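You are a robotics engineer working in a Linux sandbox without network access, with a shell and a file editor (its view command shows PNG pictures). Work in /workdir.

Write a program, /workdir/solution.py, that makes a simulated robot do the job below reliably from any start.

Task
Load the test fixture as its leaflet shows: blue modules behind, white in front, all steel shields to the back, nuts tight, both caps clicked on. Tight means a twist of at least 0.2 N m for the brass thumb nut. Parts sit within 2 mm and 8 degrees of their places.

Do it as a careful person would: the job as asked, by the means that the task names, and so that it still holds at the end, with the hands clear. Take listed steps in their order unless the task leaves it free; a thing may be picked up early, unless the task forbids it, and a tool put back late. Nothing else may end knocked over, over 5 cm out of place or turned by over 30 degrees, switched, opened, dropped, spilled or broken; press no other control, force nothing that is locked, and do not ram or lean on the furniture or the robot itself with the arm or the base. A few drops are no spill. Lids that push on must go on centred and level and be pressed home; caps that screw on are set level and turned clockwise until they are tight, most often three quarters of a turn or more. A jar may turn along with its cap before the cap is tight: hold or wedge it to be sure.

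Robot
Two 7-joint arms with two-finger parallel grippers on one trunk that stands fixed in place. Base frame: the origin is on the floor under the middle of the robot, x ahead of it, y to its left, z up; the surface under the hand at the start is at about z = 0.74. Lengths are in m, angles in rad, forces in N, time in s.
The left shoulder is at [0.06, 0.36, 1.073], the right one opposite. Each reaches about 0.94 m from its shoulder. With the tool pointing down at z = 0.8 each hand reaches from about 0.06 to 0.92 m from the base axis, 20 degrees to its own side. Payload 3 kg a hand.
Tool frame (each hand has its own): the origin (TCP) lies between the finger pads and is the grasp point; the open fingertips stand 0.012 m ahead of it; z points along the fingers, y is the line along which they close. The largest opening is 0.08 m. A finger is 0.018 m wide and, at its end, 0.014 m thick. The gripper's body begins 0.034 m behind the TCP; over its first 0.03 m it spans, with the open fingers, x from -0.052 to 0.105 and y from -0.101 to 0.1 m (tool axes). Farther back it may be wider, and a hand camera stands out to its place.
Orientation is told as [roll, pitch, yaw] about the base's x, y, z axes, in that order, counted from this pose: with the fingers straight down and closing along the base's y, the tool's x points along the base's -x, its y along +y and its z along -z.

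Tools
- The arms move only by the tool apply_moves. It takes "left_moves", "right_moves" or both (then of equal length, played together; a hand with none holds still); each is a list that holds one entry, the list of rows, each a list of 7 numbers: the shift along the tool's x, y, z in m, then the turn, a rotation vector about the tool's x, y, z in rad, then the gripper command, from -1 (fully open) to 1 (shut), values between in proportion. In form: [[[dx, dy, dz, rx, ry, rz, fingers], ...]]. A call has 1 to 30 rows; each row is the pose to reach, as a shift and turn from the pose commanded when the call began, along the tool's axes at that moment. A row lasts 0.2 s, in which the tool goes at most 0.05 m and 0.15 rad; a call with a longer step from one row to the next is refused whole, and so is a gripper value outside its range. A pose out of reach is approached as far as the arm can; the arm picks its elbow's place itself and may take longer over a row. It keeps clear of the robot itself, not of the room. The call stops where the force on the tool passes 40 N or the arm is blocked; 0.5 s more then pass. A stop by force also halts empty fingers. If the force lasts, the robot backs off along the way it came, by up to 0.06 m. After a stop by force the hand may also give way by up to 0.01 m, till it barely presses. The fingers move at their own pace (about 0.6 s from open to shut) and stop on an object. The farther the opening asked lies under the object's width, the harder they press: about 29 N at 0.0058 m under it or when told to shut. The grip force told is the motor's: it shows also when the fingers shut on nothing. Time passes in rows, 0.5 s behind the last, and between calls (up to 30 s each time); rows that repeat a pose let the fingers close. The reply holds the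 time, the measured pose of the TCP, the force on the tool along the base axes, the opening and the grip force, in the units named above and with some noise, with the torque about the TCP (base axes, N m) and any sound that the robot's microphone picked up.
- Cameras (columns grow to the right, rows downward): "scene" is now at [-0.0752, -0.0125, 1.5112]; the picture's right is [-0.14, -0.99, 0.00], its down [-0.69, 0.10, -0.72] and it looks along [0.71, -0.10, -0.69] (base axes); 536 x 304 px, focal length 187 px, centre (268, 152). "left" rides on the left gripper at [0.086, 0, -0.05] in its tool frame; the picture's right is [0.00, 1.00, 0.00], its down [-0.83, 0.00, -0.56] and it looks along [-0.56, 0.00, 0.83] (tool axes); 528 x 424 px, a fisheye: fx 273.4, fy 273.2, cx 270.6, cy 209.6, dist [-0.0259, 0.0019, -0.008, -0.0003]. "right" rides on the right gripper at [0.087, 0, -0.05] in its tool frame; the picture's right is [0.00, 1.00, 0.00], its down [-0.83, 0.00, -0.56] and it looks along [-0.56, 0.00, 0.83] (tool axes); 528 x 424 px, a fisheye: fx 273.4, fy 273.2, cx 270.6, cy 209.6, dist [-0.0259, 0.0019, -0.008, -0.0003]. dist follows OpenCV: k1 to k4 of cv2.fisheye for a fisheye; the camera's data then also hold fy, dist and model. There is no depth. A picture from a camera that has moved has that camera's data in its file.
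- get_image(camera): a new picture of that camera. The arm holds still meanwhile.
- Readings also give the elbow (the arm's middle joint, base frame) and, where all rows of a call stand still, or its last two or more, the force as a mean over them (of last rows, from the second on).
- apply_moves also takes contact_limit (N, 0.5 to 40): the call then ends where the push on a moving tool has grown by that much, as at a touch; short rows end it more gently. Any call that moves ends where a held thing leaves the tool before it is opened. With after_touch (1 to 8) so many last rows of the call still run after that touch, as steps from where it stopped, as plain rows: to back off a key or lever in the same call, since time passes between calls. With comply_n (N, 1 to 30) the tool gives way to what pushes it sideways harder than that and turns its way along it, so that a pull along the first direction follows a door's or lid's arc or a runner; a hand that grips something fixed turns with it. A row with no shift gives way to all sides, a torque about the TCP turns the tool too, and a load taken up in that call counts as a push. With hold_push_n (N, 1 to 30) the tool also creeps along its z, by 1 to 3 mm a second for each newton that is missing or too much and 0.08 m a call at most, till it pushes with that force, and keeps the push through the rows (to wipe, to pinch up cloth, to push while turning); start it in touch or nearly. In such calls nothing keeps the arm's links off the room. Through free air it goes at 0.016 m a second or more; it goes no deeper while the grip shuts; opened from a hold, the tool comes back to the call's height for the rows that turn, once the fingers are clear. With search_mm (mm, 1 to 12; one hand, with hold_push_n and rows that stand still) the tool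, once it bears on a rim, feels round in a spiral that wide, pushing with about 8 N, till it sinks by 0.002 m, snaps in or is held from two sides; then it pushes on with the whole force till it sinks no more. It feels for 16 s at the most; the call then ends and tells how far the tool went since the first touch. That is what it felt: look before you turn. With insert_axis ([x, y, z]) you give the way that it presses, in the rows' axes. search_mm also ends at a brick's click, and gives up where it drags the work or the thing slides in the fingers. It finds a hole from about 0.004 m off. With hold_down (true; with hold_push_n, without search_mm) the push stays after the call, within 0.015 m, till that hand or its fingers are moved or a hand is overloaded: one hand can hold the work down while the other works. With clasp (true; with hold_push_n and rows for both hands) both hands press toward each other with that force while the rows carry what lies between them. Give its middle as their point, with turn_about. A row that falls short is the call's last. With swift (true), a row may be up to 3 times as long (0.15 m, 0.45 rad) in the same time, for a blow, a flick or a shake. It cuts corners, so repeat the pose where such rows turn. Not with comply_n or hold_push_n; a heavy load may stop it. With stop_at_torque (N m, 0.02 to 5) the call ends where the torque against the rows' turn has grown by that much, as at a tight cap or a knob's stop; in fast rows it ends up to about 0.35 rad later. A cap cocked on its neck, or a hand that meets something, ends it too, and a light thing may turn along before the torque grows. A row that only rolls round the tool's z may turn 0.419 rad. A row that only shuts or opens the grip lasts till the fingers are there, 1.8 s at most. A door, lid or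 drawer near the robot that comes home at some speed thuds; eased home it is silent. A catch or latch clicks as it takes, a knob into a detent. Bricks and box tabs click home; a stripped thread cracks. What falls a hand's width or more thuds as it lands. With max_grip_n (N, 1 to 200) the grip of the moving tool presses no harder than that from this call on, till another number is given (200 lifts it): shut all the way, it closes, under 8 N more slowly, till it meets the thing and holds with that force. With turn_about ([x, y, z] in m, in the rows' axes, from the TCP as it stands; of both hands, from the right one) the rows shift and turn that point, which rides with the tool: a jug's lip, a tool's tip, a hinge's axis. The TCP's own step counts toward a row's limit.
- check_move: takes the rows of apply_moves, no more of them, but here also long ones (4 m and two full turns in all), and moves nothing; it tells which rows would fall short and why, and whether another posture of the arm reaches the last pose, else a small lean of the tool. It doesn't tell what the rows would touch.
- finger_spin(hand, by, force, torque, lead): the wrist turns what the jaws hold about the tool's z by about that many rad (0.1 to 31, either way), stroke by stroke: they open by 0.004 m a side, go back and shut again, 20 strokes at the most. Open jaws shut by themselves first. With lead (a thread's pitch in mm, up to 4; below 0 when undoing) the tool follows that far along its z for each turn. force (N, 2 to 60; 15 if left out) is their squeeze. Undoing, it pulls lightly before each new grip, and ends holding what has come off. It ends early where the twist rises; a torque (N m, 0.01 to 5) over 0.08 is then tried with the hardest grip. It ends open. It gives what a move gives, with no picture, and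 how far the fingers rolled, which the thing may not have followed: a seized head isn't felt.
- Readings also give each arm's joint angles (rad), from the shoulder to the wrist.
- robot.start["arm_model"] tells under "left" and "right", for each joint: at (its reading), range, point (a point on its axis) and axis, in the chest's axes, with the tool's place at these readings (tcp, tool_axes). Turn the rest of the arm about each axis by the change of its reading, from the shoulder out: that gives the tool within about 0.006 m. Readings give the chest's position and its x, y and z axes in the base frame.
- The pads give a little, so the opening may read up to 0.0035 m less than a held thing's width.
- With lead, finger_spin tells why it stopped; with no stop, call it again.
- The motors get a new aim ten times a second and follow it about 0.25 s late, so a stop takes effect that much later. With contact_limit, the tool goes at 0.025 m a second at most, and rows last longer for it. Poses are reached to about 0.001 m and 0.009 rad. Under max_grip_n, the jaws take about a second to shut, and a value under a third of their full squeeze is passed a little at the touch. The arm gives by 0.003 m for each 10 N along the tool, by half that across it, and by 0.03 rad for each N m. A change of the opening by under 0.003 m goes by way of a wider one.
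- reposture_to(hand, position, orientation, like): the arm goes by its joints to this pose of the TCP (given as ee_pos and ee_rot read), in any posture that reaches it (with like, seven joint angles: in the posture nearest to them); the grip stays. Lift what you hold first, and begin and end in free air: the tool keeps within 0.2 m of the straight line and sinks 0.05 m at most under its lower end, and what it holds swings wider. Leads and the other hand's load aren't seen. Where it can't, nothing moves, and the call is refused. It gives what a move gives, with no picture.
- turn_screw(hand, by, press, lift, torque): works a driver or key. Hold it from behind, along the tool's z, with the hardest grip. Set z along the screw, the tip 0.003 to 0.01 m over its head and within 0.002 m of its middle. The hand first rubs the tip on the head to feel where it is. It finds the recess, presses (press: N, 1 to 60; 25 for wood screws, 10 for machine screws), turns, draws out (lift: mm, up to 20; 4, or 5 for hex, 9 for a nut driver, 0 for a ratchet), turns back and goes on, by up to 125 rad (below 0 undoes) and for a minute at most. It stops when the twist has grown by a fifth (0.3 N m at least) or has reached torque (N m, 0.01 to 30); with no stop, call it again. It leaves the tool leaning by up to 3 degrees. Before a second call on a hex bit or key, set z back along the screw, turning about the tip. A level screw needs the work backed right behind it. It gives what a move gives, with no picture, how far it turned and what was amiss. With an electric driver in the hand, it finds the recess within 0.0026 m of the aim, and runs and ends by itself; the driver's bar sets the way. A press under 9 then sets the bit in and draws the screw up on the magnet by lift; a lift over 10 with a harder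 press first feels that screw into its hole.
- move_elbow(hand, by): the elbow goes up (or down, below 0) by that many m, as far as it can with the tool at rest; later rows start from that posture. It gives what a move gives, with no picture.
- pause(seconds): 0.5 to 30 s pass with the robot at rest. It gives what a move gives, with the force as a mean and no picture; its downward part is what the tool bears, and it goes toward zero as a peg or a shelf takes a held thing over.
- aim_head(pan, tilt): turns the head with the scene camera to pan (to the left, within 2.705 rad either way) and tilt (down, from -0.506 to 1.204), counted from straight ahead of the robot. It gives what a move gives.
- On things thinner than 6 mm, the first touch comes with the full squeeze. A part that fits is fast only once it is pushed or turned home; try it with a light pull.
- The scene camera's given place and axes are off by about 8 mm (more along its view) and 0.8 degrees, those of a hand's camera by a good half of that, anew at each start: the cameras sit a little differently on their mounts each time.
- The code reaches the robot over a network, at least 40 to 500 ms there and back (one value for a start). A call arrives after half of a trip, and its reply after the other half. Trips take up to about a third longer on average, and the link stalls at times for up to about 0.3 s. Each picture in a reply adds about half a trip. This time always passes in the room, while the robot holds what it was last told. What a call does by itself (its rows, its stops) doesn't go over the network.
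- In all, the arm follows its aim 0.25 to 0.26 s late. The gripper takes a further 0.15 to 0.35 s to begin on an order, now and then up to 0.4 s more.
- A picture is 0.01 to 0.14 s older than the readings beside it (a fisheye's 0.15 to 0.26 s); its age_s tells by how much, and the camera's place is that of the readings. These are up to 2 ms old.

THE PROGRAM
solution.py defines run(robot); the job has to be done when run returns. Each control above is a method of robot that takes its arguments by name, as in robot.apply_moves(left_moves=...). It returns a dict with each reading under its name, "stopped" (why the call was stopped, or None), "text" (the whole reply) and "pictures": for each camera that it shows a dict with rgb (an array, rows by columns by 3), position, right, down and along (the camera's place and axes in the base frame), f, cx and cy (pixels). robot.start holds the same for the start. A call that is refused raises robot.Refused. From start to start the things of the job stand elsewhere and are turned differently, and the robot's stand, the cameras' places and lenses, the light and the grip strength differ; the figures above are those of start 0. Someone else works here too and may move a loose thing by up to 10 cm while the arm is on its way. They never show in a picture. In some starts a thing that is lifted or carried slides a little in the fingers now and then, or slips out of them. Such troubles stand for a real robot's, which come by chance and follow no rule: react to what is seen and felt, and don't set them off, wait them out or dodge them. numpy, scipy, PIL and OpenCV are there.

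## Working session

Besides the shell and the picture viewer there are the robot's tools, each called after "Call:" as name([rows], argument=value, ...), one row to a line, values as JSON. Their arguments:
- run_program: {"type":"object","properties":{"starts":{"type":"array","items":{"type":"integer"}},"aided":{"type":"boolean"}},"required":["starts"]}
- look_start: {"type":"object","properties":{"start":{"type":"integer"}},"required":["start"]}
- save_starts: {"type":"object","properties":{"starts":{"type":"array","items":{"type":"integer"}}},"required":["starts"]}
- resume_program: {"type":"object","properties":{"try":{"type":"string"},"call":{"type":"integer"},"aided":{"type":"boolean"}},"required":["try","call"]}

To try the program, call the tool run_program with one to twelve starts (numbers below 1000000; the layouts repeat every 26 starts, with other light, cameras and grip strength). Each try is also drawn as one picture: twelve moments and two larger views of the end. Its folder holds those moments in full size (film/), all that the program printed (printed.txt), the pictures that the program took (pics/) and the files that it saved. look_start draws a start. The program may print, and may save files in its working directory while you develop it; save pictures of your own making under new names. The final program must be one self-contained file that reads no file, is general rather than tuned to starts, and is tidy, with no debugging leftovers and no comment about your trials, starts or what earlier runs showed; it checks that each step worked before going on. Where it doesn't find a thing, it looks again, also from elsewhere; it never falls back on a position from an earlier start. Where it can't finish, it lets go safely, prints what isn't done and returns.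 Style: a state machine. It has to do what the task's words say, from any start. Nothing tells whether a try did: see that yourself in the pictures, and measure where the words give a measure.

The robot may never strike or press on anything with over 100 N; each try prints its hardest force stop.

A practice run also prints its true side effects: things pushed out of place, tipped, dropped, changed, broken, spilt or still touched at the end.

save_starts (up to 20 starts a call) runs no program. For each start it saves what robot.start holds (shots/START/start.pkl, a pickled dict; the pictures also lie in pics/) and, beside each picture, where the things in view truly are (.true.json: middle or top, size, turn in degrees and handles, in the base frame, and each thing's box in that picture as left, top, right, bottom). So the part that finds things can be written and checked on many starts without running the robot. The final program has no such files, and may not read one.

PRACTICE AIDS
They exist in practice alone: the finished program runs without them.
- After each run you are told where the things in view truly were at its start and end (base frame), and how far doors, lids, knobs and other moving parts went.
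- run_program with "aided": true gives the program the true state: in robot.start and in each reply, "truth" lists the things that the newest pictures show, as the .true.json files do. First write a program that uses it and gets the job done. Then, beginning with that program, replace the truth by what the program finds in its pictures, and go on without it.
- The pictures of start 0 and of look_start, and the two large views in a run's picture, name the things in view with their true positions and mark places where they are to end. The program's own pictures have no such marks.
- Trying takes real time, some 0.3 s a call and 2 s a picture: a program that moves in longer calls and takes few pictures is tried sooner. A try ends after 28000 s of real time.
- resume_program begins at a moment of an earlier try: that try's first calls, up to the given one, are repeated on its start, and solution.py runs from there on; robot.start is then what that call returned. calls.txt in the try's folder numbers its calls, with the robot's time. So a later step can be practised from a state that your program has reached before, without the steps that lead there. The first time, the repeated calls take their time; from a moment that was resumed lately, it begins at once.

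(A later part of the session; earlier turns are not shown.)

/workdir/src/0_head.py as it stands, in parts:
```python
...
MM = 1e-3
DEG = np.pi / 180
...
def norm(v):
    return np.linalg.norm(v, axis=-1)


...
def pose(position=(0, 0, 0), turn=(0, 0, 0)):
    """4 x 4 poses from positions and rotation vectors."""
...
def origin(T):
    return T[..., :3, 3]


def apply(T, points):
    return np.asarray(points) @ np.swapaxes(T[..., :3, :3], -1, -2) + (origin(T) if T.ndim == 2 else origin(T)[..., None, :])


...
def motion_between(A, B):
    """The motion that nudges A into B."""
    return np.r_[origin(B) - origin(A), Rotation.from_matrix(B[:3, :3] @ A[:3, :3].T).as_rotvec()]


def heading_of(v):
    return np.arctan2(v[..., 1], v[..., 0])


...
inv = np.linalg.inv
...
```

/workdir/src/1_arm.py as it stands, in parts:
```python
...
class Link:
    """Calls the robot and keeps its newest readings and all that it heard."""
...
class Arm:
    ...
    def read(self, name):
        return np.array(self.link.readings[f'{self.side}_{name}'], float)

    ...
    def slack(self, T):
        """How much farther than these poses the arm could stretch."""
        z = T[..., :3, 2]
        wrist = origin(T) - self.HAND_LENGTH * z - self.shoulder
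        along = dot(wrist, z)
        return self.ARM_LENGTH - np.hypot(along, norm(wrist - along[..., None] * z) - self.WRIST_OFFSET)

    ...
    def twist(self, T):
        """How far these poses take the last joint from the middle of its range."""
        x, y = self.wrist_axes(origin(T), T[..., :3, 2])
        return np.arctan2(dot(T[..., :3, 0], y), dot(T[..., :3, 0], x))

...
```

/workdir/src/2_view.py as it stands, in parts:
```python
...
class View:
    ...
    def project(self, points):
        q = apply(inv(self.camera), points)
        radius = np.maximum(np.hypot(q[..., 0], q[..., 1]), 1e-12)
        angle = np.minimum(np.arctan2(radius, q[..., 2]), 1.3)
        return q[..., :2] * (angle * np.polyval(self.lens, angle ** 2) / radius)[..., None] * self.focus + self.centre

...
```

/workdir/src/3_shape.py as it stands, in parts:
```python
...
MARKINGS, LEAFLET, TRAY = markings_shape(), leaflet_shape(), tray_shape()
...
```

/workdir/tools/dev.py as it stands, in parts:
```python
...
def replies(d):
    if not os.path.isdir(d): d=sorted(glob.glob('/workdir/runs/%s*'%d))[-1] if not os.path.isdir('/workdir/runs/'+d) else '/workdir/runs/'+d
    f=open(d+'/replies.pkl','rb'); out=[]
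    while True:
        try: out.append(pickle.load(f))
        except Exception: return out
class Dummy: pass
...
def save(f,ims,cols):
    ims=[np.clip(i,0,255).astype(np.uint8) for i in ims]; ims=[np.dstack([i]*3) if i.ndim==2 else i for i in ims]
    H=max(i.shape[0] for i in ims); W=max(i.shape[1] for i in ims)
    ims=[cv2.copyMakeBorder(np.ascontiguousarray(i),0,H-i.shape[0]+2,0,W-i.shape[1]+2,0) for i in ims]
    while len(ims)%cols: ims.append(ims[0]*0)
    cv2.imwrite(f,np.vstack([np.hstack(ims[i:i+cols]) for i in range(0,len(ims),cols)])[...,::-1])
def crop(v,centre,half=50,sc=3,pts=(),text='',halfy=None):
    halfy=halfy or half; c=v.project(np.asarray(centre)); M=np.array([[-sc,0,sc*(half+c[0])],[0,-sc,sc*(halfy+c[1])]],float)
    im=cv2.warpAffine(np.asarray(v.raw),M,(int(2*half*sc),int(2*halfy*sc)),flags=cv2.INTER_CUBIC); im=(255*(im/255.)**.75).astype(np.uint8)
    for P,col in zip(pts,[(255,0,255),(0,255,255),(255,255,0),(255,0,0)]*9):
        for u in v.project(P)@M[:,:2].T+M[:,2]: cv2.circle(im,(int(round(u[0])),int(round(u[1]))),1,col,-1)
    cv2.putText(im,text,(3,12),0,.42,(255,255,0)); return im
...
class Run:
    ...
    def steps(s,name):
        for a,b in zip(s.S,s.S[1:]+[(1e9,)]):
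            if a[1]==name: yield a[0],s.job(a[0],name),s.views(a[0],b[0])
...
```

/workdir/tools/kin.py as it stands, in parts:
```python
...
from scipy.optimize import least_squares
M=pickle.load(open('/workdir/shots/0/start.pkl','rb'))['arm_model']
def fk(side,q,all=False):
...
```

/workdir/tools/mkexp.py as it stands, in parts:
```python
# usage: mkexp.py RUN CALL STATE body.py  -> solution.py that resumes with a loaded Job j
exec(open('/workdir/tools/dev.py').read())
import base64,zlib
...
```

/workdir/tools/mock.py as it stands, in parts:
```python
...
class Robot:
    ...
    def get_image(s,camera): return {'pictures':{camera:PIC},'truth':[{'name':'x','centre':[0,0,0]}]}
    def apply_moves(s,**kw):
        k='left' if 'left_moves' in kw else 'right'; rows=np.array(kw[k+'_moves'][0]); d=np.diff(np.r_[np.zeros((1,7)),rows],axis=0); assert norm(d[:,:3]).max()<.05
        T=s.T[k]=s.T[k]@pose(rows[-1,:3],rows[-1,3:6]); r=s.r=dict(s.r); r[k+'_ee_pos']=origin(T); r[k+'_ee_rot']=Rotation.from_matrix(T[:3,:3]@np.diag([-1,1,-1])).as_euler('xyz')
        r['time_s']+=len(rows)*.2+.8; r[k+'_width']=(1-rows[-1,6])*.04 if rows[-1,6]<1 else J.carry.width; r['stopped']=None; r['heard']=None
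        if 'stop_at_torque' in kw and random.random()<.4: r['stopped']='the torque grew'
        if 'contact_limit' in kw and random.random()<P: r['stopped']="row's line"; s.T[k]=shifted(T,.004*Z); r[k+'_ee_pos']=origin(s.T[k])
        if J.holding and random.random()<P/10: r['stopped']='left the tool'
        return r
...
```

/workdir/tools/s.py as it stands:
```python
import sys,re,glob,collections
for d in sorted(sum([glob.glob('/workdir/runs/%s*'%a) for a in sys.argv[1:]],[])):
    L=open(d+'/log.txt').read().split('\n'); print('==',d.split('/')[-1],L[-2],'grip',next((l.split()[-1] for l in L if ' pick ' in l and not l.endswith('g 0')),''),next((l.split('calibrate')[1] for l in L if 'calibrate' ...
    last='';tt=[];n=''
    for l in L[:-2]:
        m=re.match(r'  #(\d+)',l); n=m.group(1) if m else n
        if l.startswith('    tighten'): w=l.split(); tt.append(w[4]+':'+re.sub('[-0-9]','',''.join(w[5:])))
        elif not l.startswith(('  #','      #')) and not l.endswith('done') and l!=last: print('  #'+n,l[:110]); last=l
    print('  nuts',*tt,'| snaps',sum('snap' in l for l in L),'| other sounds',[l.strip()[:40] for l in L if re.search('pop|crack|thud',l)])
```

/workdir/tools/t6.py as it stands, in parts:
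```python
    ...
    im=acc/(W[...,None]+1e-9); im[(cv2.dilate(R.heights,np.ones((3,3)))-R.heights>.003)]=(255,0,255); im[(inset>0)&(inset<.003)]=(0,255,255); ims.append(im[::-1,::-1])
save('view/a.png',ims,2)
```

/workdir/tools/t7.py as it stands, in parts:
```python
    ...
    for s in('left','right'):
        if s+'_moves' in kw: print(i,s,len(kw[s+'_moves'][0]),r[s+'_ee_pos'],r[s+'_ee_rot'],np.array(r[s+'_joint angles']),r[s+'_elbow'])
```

Call:
run_program(starts=[2,16,3,4,6,8,9,11], aided=true)

```text
start 2: the program ran to its end; ended at 1018 s after 513 calls; force stops 0; side effects: none; picture: runs/030_start2/film.png
truly, at the start (base frame, m): nest bar middle [0.913, -0.402, 0.749], turned -84.0 degrees; contact bar middle [0.628, -0.356, 0.746], turned -94.0 degrees; blue sensor module middle [0.839, 0.366, 0.748], turned -95.0 degrees; blue sensor module middle [0.835, 0.325, 0.748], turned -95.0 degrees; blue sensor module middle [0.831, 0.285, 0.748], turned -95.0 degrees; blue sensor module middle [0.827, 0.244, 0.748], turned -95.0 degrees; blue sensor module middle [0.823, 0.203, 0.748], turned -95.0 degrees; nest bar middle [0.802, -0.36, 0.749], turned -84.0 degrees; contact bar middle [0.698, -0.337, 0.746], turned -89.0 degrees; white sensor module middle [0.787, 0.371, 0.748], turned 85.0 degrees; white sensor module middle [0.783, 0.33, 0.748], turned 85.0 degrees; white sensor module middle [0.779, 0.29, 0.748], turned 85.0 degrees; white sensor module middle [0.775, 0.249, 0.748], turned 85.0 degrees; white sensor module middle [0.772, 0.208, 0.748], turned 85.0 degrees; brass thumb nut middle [0.588, 0.235, 0.747], turned -86.0 degrees; brass thumb nut middle [0.651, 0.229, 0.747], turned -114.0 degrees
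truly, at the end (base frame, m): nest bar middle [0.777, -0.051, 0.763], turned 90.0 degrees; contact bar middle [0.628, -0.356, 0.746], turned -94.0 degrees; blue sensor module middle [0.842, 0.357, 0.748], turned -92.0 degrees; blue sensor module middle [0.849, -0.012, 0.766], turned -90.0 degrees; blue sensor module middle [0.848, -0.05, 0.766], turned -90.0 degrees; blue sensor module middle [0.849, -0.088, 0.766], turned -90.0 degrees; blue sensor module middle [0.849, -0.127, 0.766], turned -90.0 degrees; nest bar middle [0.849, -0.05, 0.763], turned -90.0 degrees; contact bar middle [0.698, -0.337, 0.746], turned -89.0 degrees; white sensor module middle [0.787, 0.371, 0.748], turned 85.0 degrees; white sensor module middle [0.783, 0.33, 0.748], turned 85.0 degrees; white sensor module middle [0.779, 0.29, 0.748], turned 85.0 degrees; white sensor module middle [0.775, 0.249, 0.748], turned 85.0 degrees; white sensor module middle [0.772, 0.208, 0.748], turned 85.0 degrees; brass thumb nut middle [0.651, 0.229, 0.747], turned -114.0 degrees; brass thumb nut middle [0.617, 0.141, 0.747], turned -102.0 degrees

start 16: the program ran to its end; ended at 392 s after 154 calls; force stops 0; side effects: tf nest rear is still touched; picture: runs/030_start16/film.png
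truly, at the start (base frame, m): nest bar middle [0.944, -0.362, 0.749], turned -87.0 degrees; contact bar middle [0.744, -0.365, 0.746], turned -80.0 degrees; blue sensor module middle [0.821, 0.336, 0.748], turned -72.0 degrees; blue sensor module middle [0.834, 0.297, 0.748], turned -72.0 degrees; blue sensor module middle [0.846, 0.258, 0.748], turned -72.0 degrees; blue sensor module middle [0.859, 0.219, 0.748], turned -72.0 degrees; blue sensor module middle [0.872, 0.18, 0.748], turned -72.0 degrees; nest bar middle [0.844, -0.373, 0.749], turned -101.0 degrees; contact bar middle [0.611, -0.28, 0.746], turned -84.0 degrees; white sensor module middle [0.772, 0.32, 0.748], turned 108.0 degrees; white sensor module middle [0.784, 0.281, 0.748], turned 108.0 degrees; white sensor module middle [0.797, 0.242, 0.748], turned 108.0 degrees; white sensor module middle [0.81, 0.203, 0.748], turned 108.0 degrees; white sensor module middle [0.822, 0.164, 0.748], turned 108.0 degrees; brass thumb nut middle [0.615, 0.227, 0.747], turned -55.0 degrees; brass thumb nut middle [0.701, 0.313, 0.747], turned -84.0 degrees
truly, at the end (base frame, m): nest bar middle [0.787, -0.051, 0.77], turned 85.0 degrees; contact bar middle [0.744, -0.365, 0.746], turned -80.0 degrees; blue sensor module middle [0.834, 0.297, 0.748], turned -72.0 degrees; blue sensor module middle [0.846, 0.258, 0.748], turned -72.0 degrees; blue sensor module middle [0.859, 0.219, 0.748], turned -72.0 degrees; blue sensor module middle [0.872, 0.18, 0.748], turned -72.0 degrees; nest bar middle [0.85, -0.051, 0.763], turned -90.0 degrees; contact bar middle [0.611, -0.28, 0.746], turned -84.0 degrees; white sensor module middle [0.797, 0.242, 0.748], turned 108.0 degrees; white sensor module middle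 [0.81, 0.203, 0.748], turned 108.0 degrees; white sensor module middle [0.822, 0.164, 0.748], turned 108.0 degrees; brass thumb nut middle [0.615, 0.227, 0.747], turned -55.0 degrees; brass thumb nut middle [0.655, 0.153, 0.747], turned -79.0 degrees; brass thumb nut middle [0.596, 0.033, 0.747], turned -75.0 degrees; red coding cap middle [0.601, -0.023, 0.752], turned -112.0 degrees; yellow coding cap middle [0.599, -0.096, 0.752], turned -98.0 degrees

start 3: the program ran to its end; ended at 1400 s after 587 calls; force stops 0; side effects: none; picture: runs/030_start3/film.png
truly, at the start (base frame, m): nest bar middle [0.897, -0.356, 0.749], turned -83.0 degrees; contact bar middle [0.742, -0.394, 0.746], turned -95.0 degrees; blue sensor module middle [0.814, 0.301, 0.748], turned -88.0 degrees; blue sensor module middle [0.815, 0.26, 0.748], turned -88.0 degrees; blue sensor module middle [0.816, 0.219, 0.748], turned -88.0 degrees; blue sensor module middle [0.817, 0.178, 0.748], turned -88.0 degrees; blue sensor module middle [0.818, 0.137, 0.748], turned -88.0 degrees; nest bar middle [0.813, -0.336, 0.749], turned -96.0 degrees; contact bar middle [0.588, -0.34, 0.746], turned -93.0 degrees; white sensor module middle [0.762, 0.299, 0.748], turned 92.0 degrees; white sensor module middle [0.763, 0.258, 0.748], turned 92.0 degrees; white sensor module middle [0.764, 0.217, 0.748], turned 92.0 degrees; white sensor module middle [0.765, 0.176, 0.748], turned 92.0 degrees; white sensor module middle [0.766, 0.135, 0.748], turned 92.0 degrees; brass thumb nut middle [0.595, 0.315, 0.747], turned -54.0 degrees; brass thumb nut middle [0.69, 0.311, 0.747], turned -105.0 degrees
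truly, at the end (base frame, m): nest bar middle [0.777, -0.051, 0.763], turned -90.0 degrees; contact bar middle [0.742, -0.394, 0.746], turned -95.0 degrees; blue sensor module middle [0.819, 0.29, 0.748], turned -87.0 degrees; blue sensor module middle [0.848, -0.013, 0.766], turned -90.0 degrees; blue sensor module middle [0.848, -0.052, 0.766], turned -90.0 degrees; blue sensor module middle [0.848, -0.09, 0.766], turned -90.0 degrees; blue sensor module middle [0.848, -0.127, 0.766], turned -90.0 degrees; nest bar middle [0.848, -0.051, 0.763], turned -90.0 degrees; contact bar middle [0.588, -0.34, 0.746], turned -93.0 degrees; white sensor module middle [0.762, 0.299, 0.748], turned 92.0 degrees; white sensor module middle [0.763, 0.258, 0.748], turned 92.0 degrees; white sensor module middle [0.764, 0.217, 0.748], turned 92.0 degrees; white sensor module middle [0.765, 0.176, 0.748], turned 92.0 degrees; white sensor module middle [0.766, 0.135, 0.748], turned 92.0 degrees; brass thumb nut middle [0.69, 0.311, 0.747], turned -105.0 degrees; brass thumb nut middle [0.63, 0.223, 0.747], turned -109.0 degrees

start 4: the program ran to its end; ended at 2949 s after 1223 calls; force stops 0; side effects: none; picture: runs/030_start4/film.png
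truly, at the start (base frame, m): nest bar middle [0.889, -0.384, 0.749], turned -92.0 degrees; contact bar middle [0.727, -0.342, 0.746], turned -86.0 degrees; blue sensor module middle [0.828, 0.321, 0.748], turned -90.0 degrees; blue sensor module middle [0.828, 0.28, 0.748], turned -90.0 degrees; blue sensor module middle [0.828, 0.239, 0.748], turned -90.0 degrees; blue sensor module middle [0.827, 0.198, 0.748], turned -90.0 degrees; blue sensor module middle [0.827, 0.157, 0.748], turned -90.0 degrees; nest bar middle [0.805, -0.353, 0.749], turned -94.0 degrees; contact bar middle [0.624, -0.289, 0.746], turned -71.0 degrees; white sensor module middle [0.776, 0.321, 0.748], turned 90.0 degrees; white sensor module middle [0.776, 0.28, 0.748], turned 90.0 degrees; white sensor module middle [0.776, 0.239, 0.748], turned 90.0 degrees; white sensor module middle [0.775, 0.198, 0.748], turned 90.0 degrees; white sensor module middle [0.775, 0.157, 0.748], turned 90.0 degrees; brass thumb nut middle [0.682, 0.375, 0.747], turned -89.0 degrees; brass thumb nut middle [0.649, 0.261, 0.747], turned -92.0 degrees
truly, at the end (base frame, m): nest bar middle [0.778, -0.05, 0.763], turned -90.0 degrees; contact bar middle [0.778, -0.05, 0.777], turned -90.0 degrees; blue sensor module middle [0.85, 0.026, 0.766], turned -90.0 degrees; blue sensor module middle [0.849, -0.012, 0.766], turned -90.0 degrees; blue sensor module middle [0.85, -0.05, 0.766], turned -90.0 degrees; blue sensor module middle [0.85, -0.088, 0.766], turned -90.0 degrees; blue sensor module middle [0.85, -0.126, 0.766], turned -90.0 degrees; nest bar middle [0.849, -0.05, 0.763], turned -90.0 degrees; contact bar middle [0.849, -0.05, 0.777], turned -90.0 degrees; white sensor module middle [0.777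, 0.026, 0.766], turned -90.0 degrees; white sensor module middle [0.778, -0.012, 0.766], turned -90.0 degrees; white sensor module middle [0.778, -0.05, 0.766], turned -90.0 degrees; white sensor module middle [0.778, -0.088, 0.766], turned -90.0 degrees; white sensor module middle [0.777, -0.125, 0.766], turned -90.0 degrees; brass thumb nut middle [0.777, 0.071, 0.789], turned -144.0 degrees; brass thumb nut middle [0.777, -0.173, 0.789], turned -140.0 degrees

start 6: the program ran to its end; ended at 1036 s after 505 calls; force stops 0; side effects: none; picture: runs/030_start6/film.png
truly, at the start (base frame, m): nest bar middle [0.883, -0.402, 0.749], turned -87.0 degrees; contact bar middle [0.731, -0.368, 0.746], turned -84.0 degrees; blue sensor module middle [0.84, 0.378, 0.748], turned -91.0 degrees; blue sensor module middle [0.839, 0.337, 0.748], turned -91.0 degrees; blue sensor module middle [0.838, 0.296, 0.748], turned -91.0 degrees; blue sensor module middle [0.837, 0.255, 0.748], turned -91.0 degrees; blue sensor module middle [0.837, 0.214, 0.748], turned -91.0 degrees; nest bar middle [0.811, -0.389, 0.749], turned -97.0 degrees; contact bar middle [0.628, -0.349, 0.746], turned -73.0 degrees; white sensor module middle [0.788, 0.379, 0.748], turned 89.0 degrees; white sensor module middle [0.787, 0.338, 0.748], turned 89.0 degrees; white sensor module middle [0.786, 0.297, 0.748], turned 89.0 degrees; white sensor module middle [0.785, 0.256, 0.748], turned 89.0 degrees; white sensor module middle [0.785, 0.215, 0.748], turned 89.0 degrees; brass thumb nut middle [0.686, 0.357, 0.747], turned -79.0 degrees; brass thumb nut middle [0.652, 0.159, 0.747], turned -108.0 degrees
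truly, at the end (base frame, m): nest bar middle [0.777, -0.05, 0.763], turned -90.0 degrees; contact bar middle [0.731, -0.368, 0.746], turned -84.0 degrees; blue sensor module middle [0.712, 0.228, 0.744], turned -88.0 degrees; blue sensor module middle [0.848, -0.013, 0.766], turned -90.0 degrees; blue sensor module middle [0.848, -0.051, 0.766], turned -90.0 degrees; blue sensor module middle [0.848, -0.089, 0.766], turned -90.0 degrees; blue sensor module middle [0.848, -0.127, 0.766], turned -89.0 degrees; nest bar middle [0.848, -0.051, 0.763], turned -90.0 degrees; contact bar middle [0.628, -0.349, 0.746], turned -73.0 degrees; white sensor module middle [0.788, 0.379, 0.748], turned 89.0 degrees; white sensor module middle [0.787, 0.338, 0.748], turned 89.0 degrees; white sensor module middle [0.786, 0.297, 0.748], turned 89.0 degrees; white sensor module middle [0.785, 0.256, 0.748], turned 89.0 degrees; white sensor module middle [0.785, 0.215, 0.748], turned 89.0 degrees; brass thumb nut middle [0.686, 0.357, 0.747], turned -79.0 degrees; brass thumb nut middle [0.652, 0.159, 0.747], turned -108.0 degrees

start 8: the program ran to its end; ended at 1056 s after 460 calls; force stops 0; side effects: none; picture: runs/030_start8/film.png
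truly, at the start (base frame, m): nest bar middle [0.882, -0.338, 0.749], turned -88.0 degrees; contact bar middle [0.755, -0.341, 0.746], turned -94.0 degrees; blue sensor module middle [0.82, 0.376, 0.748], turned -84.0 degrees; blue sensor module middle [0.824, 0.335, 0.748], turned -84.0 degrees; blue sensor module middle [0.829, 0.294, 0.748], turned -84.0 degrees; blue sensor module middle [0.833, 0.253, 0.748], turned -84.0 degrees; blue sensor module middle [0.838, 0.213, 0.748], turned -84.0 degrees; nest bar middle [0.817, -0.37, 0.749], turned -92.0 degrees; contact bar middle [0.681, -0.402, 0.746], turned -77.0 degrees; white sensor module middle [0.768, 0.37, 0.748], turned 96.0 degrees; white sensor module middle [0.773, 0.329, 0.748], turned 96.0 degrees; white sensor module middle [0.777, 0.289, 0.748], turned 96.0 degrees; white sensor module middle [0.782, 0.248, 0.748], turned 96.0 degrees; white sensor module middle [0.786, 0.207, 0.748], turned 96.0 degrees; brass thumb nut middle [0.59, 0.251, 0.747], turned -77.0 degrees; brass thumb nut middle [0.654, 0.25, 0.747], turned -82.0 degrees
truly, at the end (base frame, m): nest bar middle [0.849, -0.051, 0.763], turned -90.0 degrees; contact bar middle [0.755, -0.341, 0.746], turned -94.0 degrees; blue sensor module middle [0.71, 0.224, 0.744], turned -59.0 degrees; blue sensor module middle [0.849, -0.013, 0.766], turned -90.0 degrees; blue sensor module middle [0.849, -0.05, 0.766], turned -90.0 degrees; blue sensor module middle [0.849, -0.089, 0.766], turned -90.0 degrees; blue sensor module middle [0.849, -0.127, 0.766], turned -90.0 degrees; nest bar middle [0.777, -0.051, 0.763], turned -90.0 degrees; contact bar middle [0.681, -0.402, 0.746], turned -77.0 degrees; white sensor module middle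 [0.769, 0.37, 0.748], turned 96.0 degrees; white sensor module middle [0.773, 0.329, 0.748], turned 96.0 degrees; white sensor module middle [0.777, 0.288, 0.748], turned 96.0 degrees; white sensor module middle [0.782, 0.248, 0.748], turned 96.0 degrees; white sensor module middle [0.786, 0.207, 0.748], turned 96.0 degrees; brass thumb nut middle [0.654, 0.25, 0.747], turned -82.0 degrees; brass thumb nut middle [0.748, 0.119, 0.747], turned -95.0 degrees

start 9: the program ran to its end; ended at 1001 s after 468 calls; force stops 1, the hardest at 40 N; side effects: none; picture: runs/030_start9/film.png
truly, at the start (base frame, m): nest bar middle [0.895, -0.4, 0.749], turned -96.0 degrees; contact bar middle [0.738, -0.379, 0.746], turned -92.0 degrees; blue sensor module middle [0.86, 0.352, 0.748], turned -98.0 degrees; blue sensor module middle [0.855, 0.312, 0.748], turned -98.0 degrees; blue sensor module middle [0.849, 0.271, 0.748], turned -98.0 degrees; blue sensor module middle [0.844, 0.23, 0.748], turned -98.0 degrees; blue sensor module middle [0.839, 0.19, 0.748], turned -98.0 degrees; nest bar middle [0.788, -0.357, 0.749], turned -89.0 degrees; contact bar middle [0.591, -0.322, 0.746], turned -88.0 degrees; white sensor module middle [0.809, 0.359, 0.748], turned 82.0 degrees; white sensor module middle [0.803, 0.318, 0.748], turned 82.0 degrees; white sensor module middle [0.798, 0.278, 0.748], turned 82.0 degrees; white sensor module middle [0.793, 0.237, 0.748], turned 82.0 degrees; white sensor module middle [0.787, 0.197, 0.748], turned 82.0 degrees; brass thumb nut middle [0.611, 0.315, 0.747], turned -97.0 degrees; brass thumb nut middle [0.633, 0.171, 0.747], turned -122.0 degrees
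truly, at the end (base frame, m): nest bar middle [0.778, -0.05, 0.763], turned -90.0 degrees; contact bar middle [0.738, -0.379, 0.746], turned -92.0 degrees; blue sensor module middle [0.848, 0.025, 0.766], turned -90.0 degrees; blue sensor module middle [0.848, -0.013, 0.766], turned -90.0 degrees; blue sensor module middle [0.848, -0.051, 0.766], turned -90.0 degrees; blue sensor module middle [0.848, -0.089, 0.766], turned -90.0 degrees; blue sensor module middle [0.848, -0.127, 0.766], turned -90.0 degrees; nest bar middle [0.848, -0.051, 0.763], turned -90.0 degrees; contact bar middle [0.591, -0.322, 0.746], turned -88.0 degrees; white sensor module middle [0.809, 0.359, 0.748], turned 82.0 degrees; white sensor module middle [0.778, -0.012, 0.766], turned -91.0 degrees; white sensor module middle [0.778, -0.05, 0.766], turned -90.0 degrees; white sensor module middle [0.778, -0.089, 0.766], turned -90.0 degrees; white sensor module middle [0.777, -0.127, 0.766], turned -90.0 degrees; brass thumb nut middle [0.611, 0.315, 0.747], turned -97.0 degrees; brass thumb nut middle [0.633, 0.171, 0.747], turned -122.0 degrees

start 11: the program ran to its end; ended at 1289 s after 529 calls; force stops 0; side effects: none; picture: runs/030_start11/film.png
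truly, at the start (base frame, m): nest bar middle [0.881, -0.394, 0.749], turned -95.0 degrees; contact bar middle [0.639, -0.366, 0.746], turned -90.0 degrees; blue sensor module middle [0.833, 0.344, 0.748], turned -76.0 degrees; blue sensor module middle [0.843, 0.304, 0.748], turned -76.0 degrees; blue sensor module middle [0.852, 0.264, 0.748], turned -76.0 degrees; blue sensor module middle [0.862, 0.224, 0.748], turned -76.0 degrees; blue sensor module middle [0.871, 0.185, 0.748], turned -76.0 degrees; nest bar middle [0.798, -0.354, 0.749], turned -96.0 degrees; contact bar middle [0.678, -0.296, 0.746], turned -89.0 degrees; white sensor module middle [0.782, 0.332, 0.748], turned 104.0 degrees; white sensor module middle [0.792, 0.292, 0.748], turned 104.0 degrees; white sensor module middle [0.802, 0.252, 0.748], turned 104.0 degrees; white sensor module middle [0.811, 0.212, 0.748], turned 104.0 degrees; white sensor module middle [0.821, 0.172, 0.748], turned 104.0 degrees; brass thumb nut middle [0.626, 0.308, 0.747], turned -103.0 degrees; brass thumb nut middle [0.709, 0.277, 0.747], turned -96.0 degrees
truly, at the end (base frame, m): nest bar middle [0.778, -0.05, 0.763], turned -90.0 degrees; contact bar middle [0.639, -0.366, 0.746], turned -90.0 degrees; blue sensor module middle [0.849, 0.024, 0.766], turned -90.0 degrees; blue sensor module middle [0.85, -0.09, 0.766], turned -90.0 degrees; blue sensor module middle [0.85, -0.013, 0.766], turned -90.0 degrees; blue sensor module middle [0.85, -0.051, 0.766], turned -90.0 degrees; blue sensor module middle [0.849, -0.127, 0.766], turned -90.0 degrees; nest bar middle [0.85, -0.051, 0.763], turned -90.0 degrees; contact bar middle [0.678, -0.296, 0.746], turned -89.0 degrees; white sensor module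 middle [0.781, 0.327, 0.748], turned 104.0 degrees; white sensor module middle [0.791, 0.288, 0.748], turned 104.0 degrees; white sensor module middle [0.781, 0.156, 0.744], turned -155.0 degrees; white sensor module middle [0.778, -0.088, 0.766], turned -91.0 degrees; white sensor module middle [0.778, -0.127, 0.766], turned -90.0 degrees; brass thumb nut middle [0.709, 0.277, 0.747], turned -96.0 degrees; brass thumb nut middle [0.676, 0.184, 0.747], turned -88.0 degrees
```

```bash
cd /workdir; python3 tools/s.py 030
```

```text
== 030_start11 cpu 128 calls 529 grip 44  [733.5 -49.9 753.5] -0.7 picks 36 touch 20 retries 1
  #114 no. 1 blue module: the part seems to have been moved
  #148 no. 2 blue module: the part lies elsewhere than it did
  #219 no. 4 blue module: the part lies elsewhere than it did
  #317 no. 1 white module: the part lies elsewhere than it did
  #362 no. 2 white module: the part slipped out of the fingers
  #378 no. 2 white module: the part has slid in the fingers
  #419 no. 3 white module: the fingers met something on the way down
  #524 Not done: no. 3 white module, no. 4 white module, no. 5 white module, back contact bar, front contact bar, bac
  nuts | snaps 0 | other sounds []
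== 030_start16 cpu 75 calls 154 grip 43  [733.  -50.1 754. ] -0.7 picks 4 touch 0 retries 0
  #69 back nest bar: the part slipped out of the fingers
  #75 back nest bar: the part is not where it was
  #151 Traceback (most recent call last):
  #151   File "solution.py", line 1656, in run
  #151     try: _run(REC)
  #151          ~~~~^^^^^
  #151   File "solution.py", line 1586, in run
  #151     Job(robot).run()
  #151     ~~~~~~~~~~~~~~^^
  #151   File "solution.py", line 1218, in run
  #151     state = state()
  #151   File "solution.py", line 1625, in g
  #151     _sys.settrace(tr); return f(j)
  #151                               ~^^^
  #151   File "solution.py", line 1504, in insert
  #151     self.carry.misses += 1
  #151     ^^^^^^^^^^^^^^^^^
  #151 AttributeError: 'Carry' object has no attribute 'misses'
  #151 
  nuts | snaps 0 | other sounds []
== 030_start2 cpu 75 calls 513 grip 22  [732.5 -50.7 754.4] -0.4 picks 29 touch 0 retries 0
  #241 no. 4 blue module: the part seems to have been moved
  #245 no. 4 blue module: the part lies elsewhere than it did
  #290 no. 5 blue module: the left arm stopped: it fell short
  #500 Not done: no. 5 blue module, no. 1 white module, no. 2 white module, no. 3 white module, no. 4 white module, n
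  nuts | snaps 0 | other sounds []
== 030_start3 cpu 89 calls 587 grip 34  [732.4 -51.  754.1] -0.7 picks 27 touch 2 retries 0
  # back nest bar: the fixture is not in sight
  #263 no. 2 blue module: the part seems to have been moved
  #266 no. 2 blue module: the part lies elsewhere than it did
  #362 no. 5 blue module: the left arm stopped: it fell short
  #575 Not done: no. 5 blue module, no. 1 white module, no. 2 white module, no. 3 white module, no. 4 white module, n
  nuts | snaps 0 | other sounds []
== 030_start4 cpu 119 calls 1223 grip 25  [732.7 -50.1 753.7] 0.1 picks 36 touch 7 retries 2
  #483 front contact bar: the left arm stopped: it fell short
  #1184 The fixture is loaded.
  nuts 7.8:r!w!WWWWWW 8.4:r!wr!w!WWWWWW 7.8:r!wr!w!WWWWWW 7.7:r!wr!w!WWWWWW 1.8:r!w!WWWWWW | snaps 2 | other sounds []
== 030_start6 cpu 74 calls 505 grip 24  [733.1 -50.4 754. ] 0.1 picks 28 touch 5 retries 0
  #92 front nest bar: the part slipped out of the fingers
  #98 front nest bar: the part lies elsewhere than it did
  #264 no. 5 blue module: the left arm stopped: it fell short
  #493 Not done: no. 5 blue module, no. 1 white module, no. 2 white module, no. 3 white module, no. 4 white module, n
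  nuts | snaps 0 | other sounds []
== 030_start8 cpu 73 calls 460 grip 30  [733.4 -50.7 753.8] -1.1 picks 25 touch 0 retries 0
  #92 front nest bar: the part seems to have been moved
  #94 front nest bar: the part lies elsewhere than it did
  #260 no. 5 blue module: the left arm stopped: it fell short
  #312 no. 5 blue module: no hand can take the part where it lies
  #332 no. 5 blue module: the left arm stopped: it fell short
  #447 Not done: no. 5 blue module, no. 1 white module, no. 2 white module, no. 3 white module, no. 4 white module, n
  nuts | snaps 0 | other sounds []
== 030_start9 cpu 88 calls 468 grip 40  [733.2 -51.  753.8] -0.6 picks 20 touch 14 retries 5
  #296 no. 1 white module: the part does not sit in its place
  #442 no. 5 white module: no hand can take the part where it lies
  #462 Not done: no. 5 white module, back contact bar, front contact bar, back right thumb nut, back left thumb nut, 
  nuts | snaps 0 | other sounds []
```

```bash
cd /workdir; cat > tools/l.sh <<'E'
# l.sh RUN FROM TO : log lines between call numbers
awk -v a=$2 -v b=$3 '{ if (match($0,/^ *#[0-9]+/)) { s=substr($0,RSTART,RLENGTH); gsub(/[ #]/,"",s); n=s+0 } if (n>=a && n<=b) print }' /workdir/runs/$1*/log.txt | sed 's/stopped in row [0-9]* //; s/ c0 / /; s/ c1 / /; s/  */ /g' | cut -c1-${4:-150}
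E
sh tools/l.sh 030_start2 276 305; echo; sh tools/l.sh 030_start8 255 335; echo; sh tools/l.sh 030_start4 470 500
```

```text
 #276-280 t598 insert short=-0.30
 #280-285 t609 check match=0.76 beside=0.30 over=0.53 at [848. -12.1 766.1] yaw 0.4 tilt 0.8 TRUE[ 1. 0.1 -0.1] y0 t0
no. 4 blue module done
 #285-290 t622 inspect match=0.89 at [838.9 365.3 747.8] yaw -5.2 tilt 0.0 TRUE[0.1 0.7 0.2] y-5 t0
 #290-290 t622 plan left final head -5 z [25. 0.] at [ 0. 0. 16.5] -> [848.1 25.8] 0
 #290-295 t630 pick pixels_off=1.85 w 14.4 g 22
no. 5 blue module: the left arm stopped: it fell short
 #300-304 t648 inspect match=0.85 at [838.6 364.9 747.8] yaw -4.8 tilt 0.0 TRUE[0.4 0.1 0.2] y-5 t0
 #304-304 t648 plan left final head -5 z [25. 0.] at [ 0. 0. 16.5] -> [848.1 25.8] 0
 #304-309 t654 pick pixels_off=1.00 w 14.2 g 22
no. 5 blue module: the left arm stopped: it fell short

 #255-260 t632 inspect match=0.79 at [821. 376. 747.2] yaw 5.9 tilt 0.0 TRUE[-1. -0. 0.8] y6 t0
 #260-260 t632 plan left final head 6 z [25. 0.] at [ 0. 0. 16.5] -> [849.5 24.9] 0
 #260-265 t641 pick pixels_off=1.67 w 14.0 g 29
no. 5 blue module: the left arm stopped: it fell short
 #270-274 t661 inspect match=0.83 at [820.5 376. 747.2] yaw 5.3 tilt 0.0 TRUE[-0.5 0. 0.8] y6 t0
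 #274-274 t661 plan left final head 5 z [25. 0.] at [ 0. 0. 16.5] -> [849.5 24.9] 0
 #274-279 t670 pick pixels_off=1.05 w 14.2 g 29
no. 5 blue module: the left arm stopped: it fell short
 #284-288 t691 inspect match=0.80 at [821.1 376.9 747.2] yaw 5.6 tilt 0.0 TRUE[-1.1 0.1 0.8] y6 t0
 #288-288 t691 plan left final head 6 z [25. 0.] at [ 0. 0. 16.5] -> [849.5 24.9] 0
 #288-293 t700 pick pixels_off=1.41 w 14.3 g 29
no. 5 blue module: the left arm stopped: it fell short
 #298-302 t720 inspect match=0.80 at [821.7 377. 747.2] yaw 5.0 tilt 0.0 TRUE[-0.7 0. 0.8] y5 t0
 #302-302 t720 plan left final head 5 z [25. 0.] at [ 0. 0. 16.5] -> [849.5 24.9] 0
 #302-307 t729 pick pixels_off=1.99 w 14.1 g 29
no. 5 blue module: the left arm stopped: it fell short
 #312-316 t750 inspect match=0.80 at [821.5 378. 747.2] yaw 4.6 tilt 0.0 TRUE[-0.5 -0. 0.8] y5 t0
no. 5 blue module: no hand can take the part where it lies
 #316-320 t758 inspect match=0.81 at [821.6 377.8 747.2] yaw 4.3 tilt 0.0 TRUE[-0.6 0.2 0.8] y5 t0
 #320-320 t758 plan left via head 4 z [10. 0.] at [ 0. 0. 17.4] -> [712. 226.] 30
 #320-324 t766 pick pixels_off=0.51 w 14.0 g 29
 #328-332 t782 inspect match=0.80 at [711.6 225.9 743.2] yaw 30.1 tilt 0.0 TRUE[-0.6 -0.9 0.8] y30 t0
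 #332-332 t782 plan left final head -150 z [30. -0.] at [ 0. 0. 16.7] -> [849.5 24.9] 0
 #332-338 t795 pick pixels_off=1.11 w 14.0 g 29
no. 5 blue module: the left arm stopped: it fell short

 #470-474 t1023 check match=0.95 beside=0.79 over=0.00 at [848.9 -49.7 776.1] yaw -0.3 tilt 0.0 TRUE[ 0.1 -0.3 0.9] y0 t0
back contact bar done
 #474-478 t1031 inspect match=0.91 at [ 726.7 -341.8 745.1] yaw 4.0 tilt 0.0 TRUE[ 0.3 -0.2 0.9] y4 t0
 #478-478 t1031 plan right final head -266 z [0. 0.] at [ 0. -19. 13.6] -> [776.9 -50.1] 0
 #478-482 t1041 pick pixels_off=0.74 w 15.4 g 25
 #483-486 t1053 align at [777.5 -51.4 814.1] yaw 0.2 tilt 0.1 TRUE[ 0.5 -0.6 0.9] y0 t0
front contact bar: the left arm stopped: it fell short
 #490-495 t1073 inspect match=0.96 at [ 727.1 -341. 745.1] yaw 3.6 tilt 0.0 TRUE[-0.1 -0. 0.9] y4 t0
 #495-495 t1073 plan right final head -266 z [0. 0.] at [ 0. -19. 13.6] -> [776.9 -50.1] 0
 #495-499 t1081 pick pixels_off=0.39 w 15.2 g 25
 #500-503 t1092 align at [775.1 -47.1 815.9] yaw 0.0 tilt 0.0 TRUE[-0.1 0.1 1.1] y0 t0
front contact bar: the left arm stopped: it fell short
```

```bash
cd /workdir; cat > tools/c.py <<'E'
exec(open('/workdir/tools/dev.py').read())
R=replies(sys.argv[1]); rb=Dummy(); rb.start=R[0][2]; link=Link(rb); A={s:Arm(link,s) for s in('left','right')}
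for i,(nm,kw,r) in enumerate(R):
    if nm!='apply_moves': continue
    s='left' if 'left_moves' in kw else 'right'; a=A[s]; T0=a.pose; t0=link.readings['time_s']; link.readings=r
    if int(sys.argv[2])<=i<=int(sys.argv[3]):
        rows=np.array(kw[s+'_moves'][0]); G=T0@pose(rows[-1,:3],rows[-1,3:6]); np.set_printoptions(precision=1)
        print(i,s[0],len(rows),'dt%.1f'%(r['time_s']-t0),origin(a.pose)*1e3,np.round(a.read('ee_rot')/DEG),'err',motion_between(G,a.pose)*1e3,'slack %.0f tw %.0f'%(a.slack(G)*1e3,a.twist(G)/DEG),'q',a.read('joint angles').round(2).tolist(),'F',a.force,'w%.1f'%(a.width*1e3),(r['stopped'] or '')[28:70])
E
python3 tools/c.py 030_start2 291 298;  python3 tools/c.py 030_start4 484 492; python3 - <<'E'
exec(open('/workdir/tools/dev.py').read())
R=replies('030_start16'); print([j['range'] for j in R[0][2]['arm_model']['left']['joints']] if 'joints' in R[0][2]['arm_model']['left'] else R[0][2]['arm_model']['left'])
E
```

```text
291 l 13 dt3.6 [839.  365.2 784.6] [ -0. -25.  -5.] err [ 0.8  0.6 -0.4  2.2 -0.1 -1.7] slack 93 tw -37 q [2.51, -1.22, -2.35, 1.4, -1.23, 0.54, 0.52] F [-0.1 -0.1 -0. ] w25.4 
293 l 9 dt2.5 [838.7 365.5 760.9] [ -0. -25.  -5.] err [-0.3  0.3  0.3 -0.1  0.  -0.1] slack 86 tw -37 q [2.53, -1.26, -2.37, 1.36, -1.25, 0.52, 0.53] F [0.3 0.4 0.1] w25.4 
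294 l 2 dt1.3 [838.7 365.5 760.9] [ -0. -25.  -5.] err [0. 0. 0. 0. 0. 0.] slack 87 tw -37 q [2.53, -1.26, -2.37, 1.36, -1.25, 0.52, 0.53] F [0.  0.2 0.2] w14.4 
296 l 21 dt3.7 [845.9  82.7 819.8] [  0. -25.  -2.] err [ -1.   56.6  29.2   8.1  -2.3 -26.5] slack 14 tw -77 q [2.86, -1.72, -1.58, 1.08, -2.03, 1.19, 0.85] F [ 0.1  1.1 -0.3] w14.4 
297 l 13 dt3.3 [837.8 364.7 772.4] [ -0. -25.  -5.] err [-0.9 -0.6 -0.5 -1.5  3.5  1.2] slack 90 tw -37 q [2.34, -1.5, -1.98, 1.37, -1.66, 0.8, 0.57] F [ 0.1  0.1 -0.3] w14.4 
298 l 8 dt2.2 [838.6 365.1 761. ] [ -0. -25.  -5.] err [-0.  -0.1  0.1 -4.  -5.   0.5] slack 87 tw -37 q [2.35, -1.52, -2.0, 1.35, -1.67, 0.78, 0.57] F [-0.3  0.9  0.9] w14.4 
484 l 22 dt5.4 [808.4 114.7 897.4] [ -0. -12. -60.] err [-0.9  1.3 -1.  -2.   0.4  0.5] slack 49 tw 2 q [0.26, 0.88, 0.05, 1.22, 0.14, 0.9, -0.84] F [ 0.  0. -0.] w25.2 
486 l 10 dt2.1 [758.6  87.7 897.7] [ -0. -12. -60.] err [37.4 23.   0.   0.9 -1.6  0.1] slack 116 tw -4 q [0.13, 0.76, 0.27, 1.48, -0.07, 0.77, -0.69] F [ 0.3 -0.5  0.1] w25.2 
487 r 13 dt3.5 [ 729.3 -361.3  764.1] [ 0.  0. 94.] err [-0.1  1.1 -1.1 -0.2  2.1 -7. ] slack 129 tw -49 q [-2.46, -1.07, 2.33, 1.62, 0.96, 0.9, -2.15] F [ 0.1  0.  -0.9] w15.4 
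488 r 8 dt2.3 [ 728.3 -360.1  753.5] [ 0.  0. 94.] err [-0.8  1.2  1.3  0.2  0.1  0.1] slack 126 tw -49 q [-2.46, -1.09, 2.34, 1.62, 0.97, 0.88, -2.15] F [-0.4  0.3 -1.5] w15.4 
489 r 2 dt1.7 [ 728.3 -360.1  753.6] [ 0.  0. 94.] err [0.  0.  0.1 0.  0.  0. ] slack 128 tw -49 q [-2.46, -1.09, 2.34, 1.62, 0.97, 0.88, -2.15] F [-0.1 -0.1 -0.1] w26.5 
490 r 4 dt1.4 [ 727.2 -362.1  782. ] [ 0.  0. 94.] err [-1.2 -2.  -1.6  0.  -0.   0. ] slack 132 tw -49 q [-2.44, -1.04, 2.3, 1.65, 0.94, 0.92, -2.15] F [-0.1 -0.6  0. ] w26.5 
491 l 20 dt5.2 [ 502.5  559.  1001.9] [ 0.  0. -0.] err [ 1.7 -1.9  2.1  2.   2.3 -1.6] slack 301 tw -20 q [-0.36, -0.1, -0.07, 2.37, -0.01, 0.87, -0.42] F [-0.  -0.1  0.1] w25.2 
492 r 10 dt2.8 [ 791.5 -355.6  843.1] [ 0. -0. 90.] err [ 0.   0.8  0.3  3.3 -2.   4.1] slack 75 tw -44 q [-2.54, -1.09, 2.26, 1.34, 0.88, 1.12, -1.97] F [0.2 0.1 0.1] w26.5 
{'at': [0.19076, -0.26354, 0.14277, 2.28987, 0.04119, 1.11317, 0.30997], 'range': [[-2.86234, 2.86234], [-1.72788, 1.72788], [-2.86234, 2.86234], [0.10472, 3.03687], [-2.86234, 2.86234], [-0.57596, 3.12414], [-3.64774, 2.07694]], 'point': [[0.06, 0.36, 0.0], [0.06, 0.36, 0.0], [-0.0208, 0.3756, 0.3051], [0.0544, 0.3491, 0.3264], [0.416, 0.2295, 0.2306], [0.416, 0.2295, 0.2306], [0.4998, 0.2026, 0.1236]], 'axis': [[0.0, 0.0, -1.0], [0.1897, 0.9818, 0.0], [0.2558, -0.0494, -0.9655], [0.3227, 0.9458, 0.0371], [-0.8542, 0.2741, 0.4419], [0.3056, 0.9522, 0.0001], [0.0001, -0.0001, 1.0]], 'slides': [False, False, False, False, False, False, False], 'tcp': [0.4998, 0.2026, 0.0236], 'tool_axes': [[-1.0, 0.0005, 0.0001], [0.0005, 1.0, 0.0001], [-0.0001, 0.0001, -1.0]]}
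```

```bash
cd /workdir; python3 - <<'E'
exec(open('/workdir/tools/dev.py').read())
for d in sorted(glob.glob('runs/030*'))+sorted(glob.glob('runs/025*')):
    R=replies(d); o=[]
    for s in('left','right'):
        bad=False; last=None; mx=0
        for i,(n,kw,r) in enumerate(R):
            if s+'_joint angles' not in r: continue
            q=np.array(r[s+'_joint angles']); b=abs(q[0])>1.5
            if b!=bad: o.append('%s%d%s %s->%s'%(s[0],i,'BAD' if b else 'ok',np.round(last,2).tolist(),np.round(r[s+'_ee_pos'],2).tolist()))
            bad=b; last=r[s+'_ee_pos']
            if not b: mx=max(mx,abs(q[2]))
        o.append('q3max %.1f q2_0 %.2f'%(mx,R[0][2][s+'_joint angles'][1]))
    print(d[5:],*o[:9])
E
sh tools/l.sh 030_start11 100 155 130 | grep -v "check\|insert"; sh tools/l.sh 030_start11 410 432 130
```

```text
030_start11 q3max 0.6 q2_0 -0.03 q3max 1.9 q2_0 0.07
030_start16 q3max 0.6 q2_0 -0.26 q3max 0.7 q2_0 0.04
030_start2 l287BAD [0.5, 0.56, 1.0]->[0.82, 0.32, 0.8] l513ok [0.84, 0.36, 0.79]->[0.5, 0.56, 1.0] q3max 1.4 q2_0 -0.27 r177BAD [0.5, -0.56, 1.0]->[0.68, 0.12, 0.78] q3max 1.0 q2_0 0.05
030_start3 l307BAD [0.67, 0.24, 0.8]->[0.5, 0.56, 1.0] l340ok [0.69, 0.15, 0.8]->[0.5, 0.56, 1.0] l359BAD [0.5, 0.56, 1.0]->[0.83, 0.34, 0.8] l587ok [0.82, 0.29, 0.79]->[0.5, 0.56, 1.0] q3max 1.4 q2_0 0.02 q3max 0.8 q2_0 -0.11
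030_start4 q3max 1.0 q2_0 -0.03 r211BAD [0.87, -0.09, 0.82]->[0.5, -0.56, 1.0] q3max 0.7 q2_0 -0.10
030_start6 l261BAD [0.5, 0.56, 1.0]->[0.82, 0.34, 0.8] l505ok [0.71, 0.23, 0.79]->[0.5, 0.56, 1.0] q3max 1.9 q2_0 0.04 q3max 0.7 q2_0 0.12
030_start8 l238BAD [0.7, 0.24, 0.8]->[0.5, 0.56, 1.0] l460ok [0.71, 0.22, 0.79]->[0.5, 0.56, 1.0] q3max 1.3 q2_0 -0.25 q3max 0.7 q2_0 -0.29
030_start9 q3max 0.6 q2_0 -0.09 r213BAD [0.82, -0.02, 0.82]->[0.5, -0.56, 1.0] q3max 1.1 q2_0 -0.27
025_start0 q3max 1.1 q2_0 0.06 q3max 1.9 q2_0 -0.03
025_start1 q3max 0.8 q2_0 -0.13 r334BAD [0.8, 0.01, 0.83]->[0.5, -0.56, 1.0] r385ok [0.5, -0.56, 1.0]->[0.68, 0.02, 0.78] q3max 1.1 q2_0 -0.14
025_start2 q3max 0.6 q2_0 -0.27 q3max 0.7 q2_0 0.05
front nest bar done
 #109-114 t294 c4 inspect match=0.46 at [874.3 182.5 745.9] yaw 6.3 tilt 5.1 TRUE[-3.3 2.5 2.1] y14 t0
 #114-114 t294 plan left via head -174 z [20. -0.] at [ 0. 0. 16.2] -> [678. 22.] 90
 #114-116 t304 pick pixels_off=6.52 w 25.3 g 0
no. 1 blue module: the part seems to have been moved
 #116-120 t311 c3 inspect match=0.82 at [871.5 185.7 746.6] yaw 13.8 tilt 1.6 TRUE[-0.5 -0.7 1.4] y14 t0
 #120-120 t311 plan left via head -166 z [20. -0.] at [ 0. 0. 16.2] -> [678. 22.] 90
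 #120-124 t322 pick pixels_off=0.56 w 14.0 g 44
 #128-132 t340 inspect match=0.90 at [678.3 22.5 742.9] yaw 89.9 tilt 0.0 TRUE[-0.3 -0.5 1.1] y90 t0
 #132-132 t340 plan right final head 90 z [20. 0.] at [ 0. 0. 16.2] -> [ 849.5 -126.9] 0
 #132-138 t357 pick pixels_off=0.28 w 14.0 g 44
no. 1 blue module done
 #148-153 t391 c4 inspect match=0.87 at [843.6 304.7 747.1] yaw 13.6 tilt 2.5 TRUE[-0.6 -0.7 0.9] y14 t0
no. 2 blue module: the part lies elsewhere than it did
 #153-157 t401 inspect match=0.79 at [842.4 305.4 748.6] yaw 14.3 tilt 0.0 TRUE[ 0.6 -1.4 -0.6] y14 t0
 #413 (left hand): the force on t [0.3, -0.1, -0.2]
 #415-419 t1044 inspect match=0.75 at [782.1 156.9 742.9] yaw -64.2 tilt 0.0 TRUE[-1.1 -0.9 1.1] y-65 t0
 #419-419 t1044 plan left final head -64 z [20. 0.] at [ 0. 0. 16.2] -> [778.3 -49.7] -0
 #422 (left hand): the force on t [0.5, -0.3, 0.6]
 #419-422 t1052 pick pixels_off=1.02 w 25.1 g 0
no. 3 white module: the fingers met something on the way down
 #422-426 t1060 inspect match=0.82 at [782.1 156.6 742.9] yaw -63.9 tilt 0.0 TRUE[-1.1 -0.6 1.1] y-65 t0
 #426-426 t1060 plan left final head -64 z [20. 0.] at [ 0. 0. 16.2] -> [778.3 -49.7] -0
 #429 (left hand): the force on t [-0.2, 0.3, -0.5]
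 #426-429 t1067 pick pixels_off=0.75 w 25.1 g 0
no. 3 white module: the fingers met something on the way down
 #429-433 t1075 inspect match=0.79 at [782.1 156.7 742.9] yaw -64.1 tilt 0.0 TRUE[-1.1 -0.7 1.1] y-65 t0
```

```bash
cd /workdir; cat > /tmp/tr.py <<'E'
exec(open('/workdir/tools/dev.py').read())
ims=[]
for d in ('030_start11','030_start9','030_start8','030_start3','030_start2','030_start6','030_start4','030_start16'):
    run=Run(d); n,j,V=next(run.steps('survey')); n2,j2,_=next(run.steps('choose'))
    T=[T for s,T in j2.furniture if s is TRAY][0]
    tr=replies(d)[0][2]['truth']; M=np.array([t['centre'] for t in tr if 'module' in t['name']]); yaw=[t['yaw'] for t in tr if 'blue' in t['name']][0]+90
    print(d,len(M),apply(inv(T),M.mean(0))*1e3,(heading_of(T[:3,0])/DEG-yaw+90)%180-90)
    v=min(V,key=lambda v:norm(v.project(origin(T))-v.centre+[0,40])); P=apply(T,np.array([(x,y,8) for x in(-56,56) for y in range(-114,115,12)]+[(x,y,8) for x in range(-56,57,14) for y in (-114,114)])*MM)
    ims.append(crop(v,origin(T),170,1.3,[P],d,100))
save('view/a.png',ims[:6],2)
E
python3 /tmp/tr.py
```

```text
Traceback (most recent call last):
  File "/tmp/tr.py", line 5, in <module>
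    T=[T for s,T in j2.furniture if s is TRAY][0]
      ~~~~~~~~~~~~~~~~~~~~~~~~~~~~~~~~~~~~~~~~^^^
IndexError: list index out of range
```

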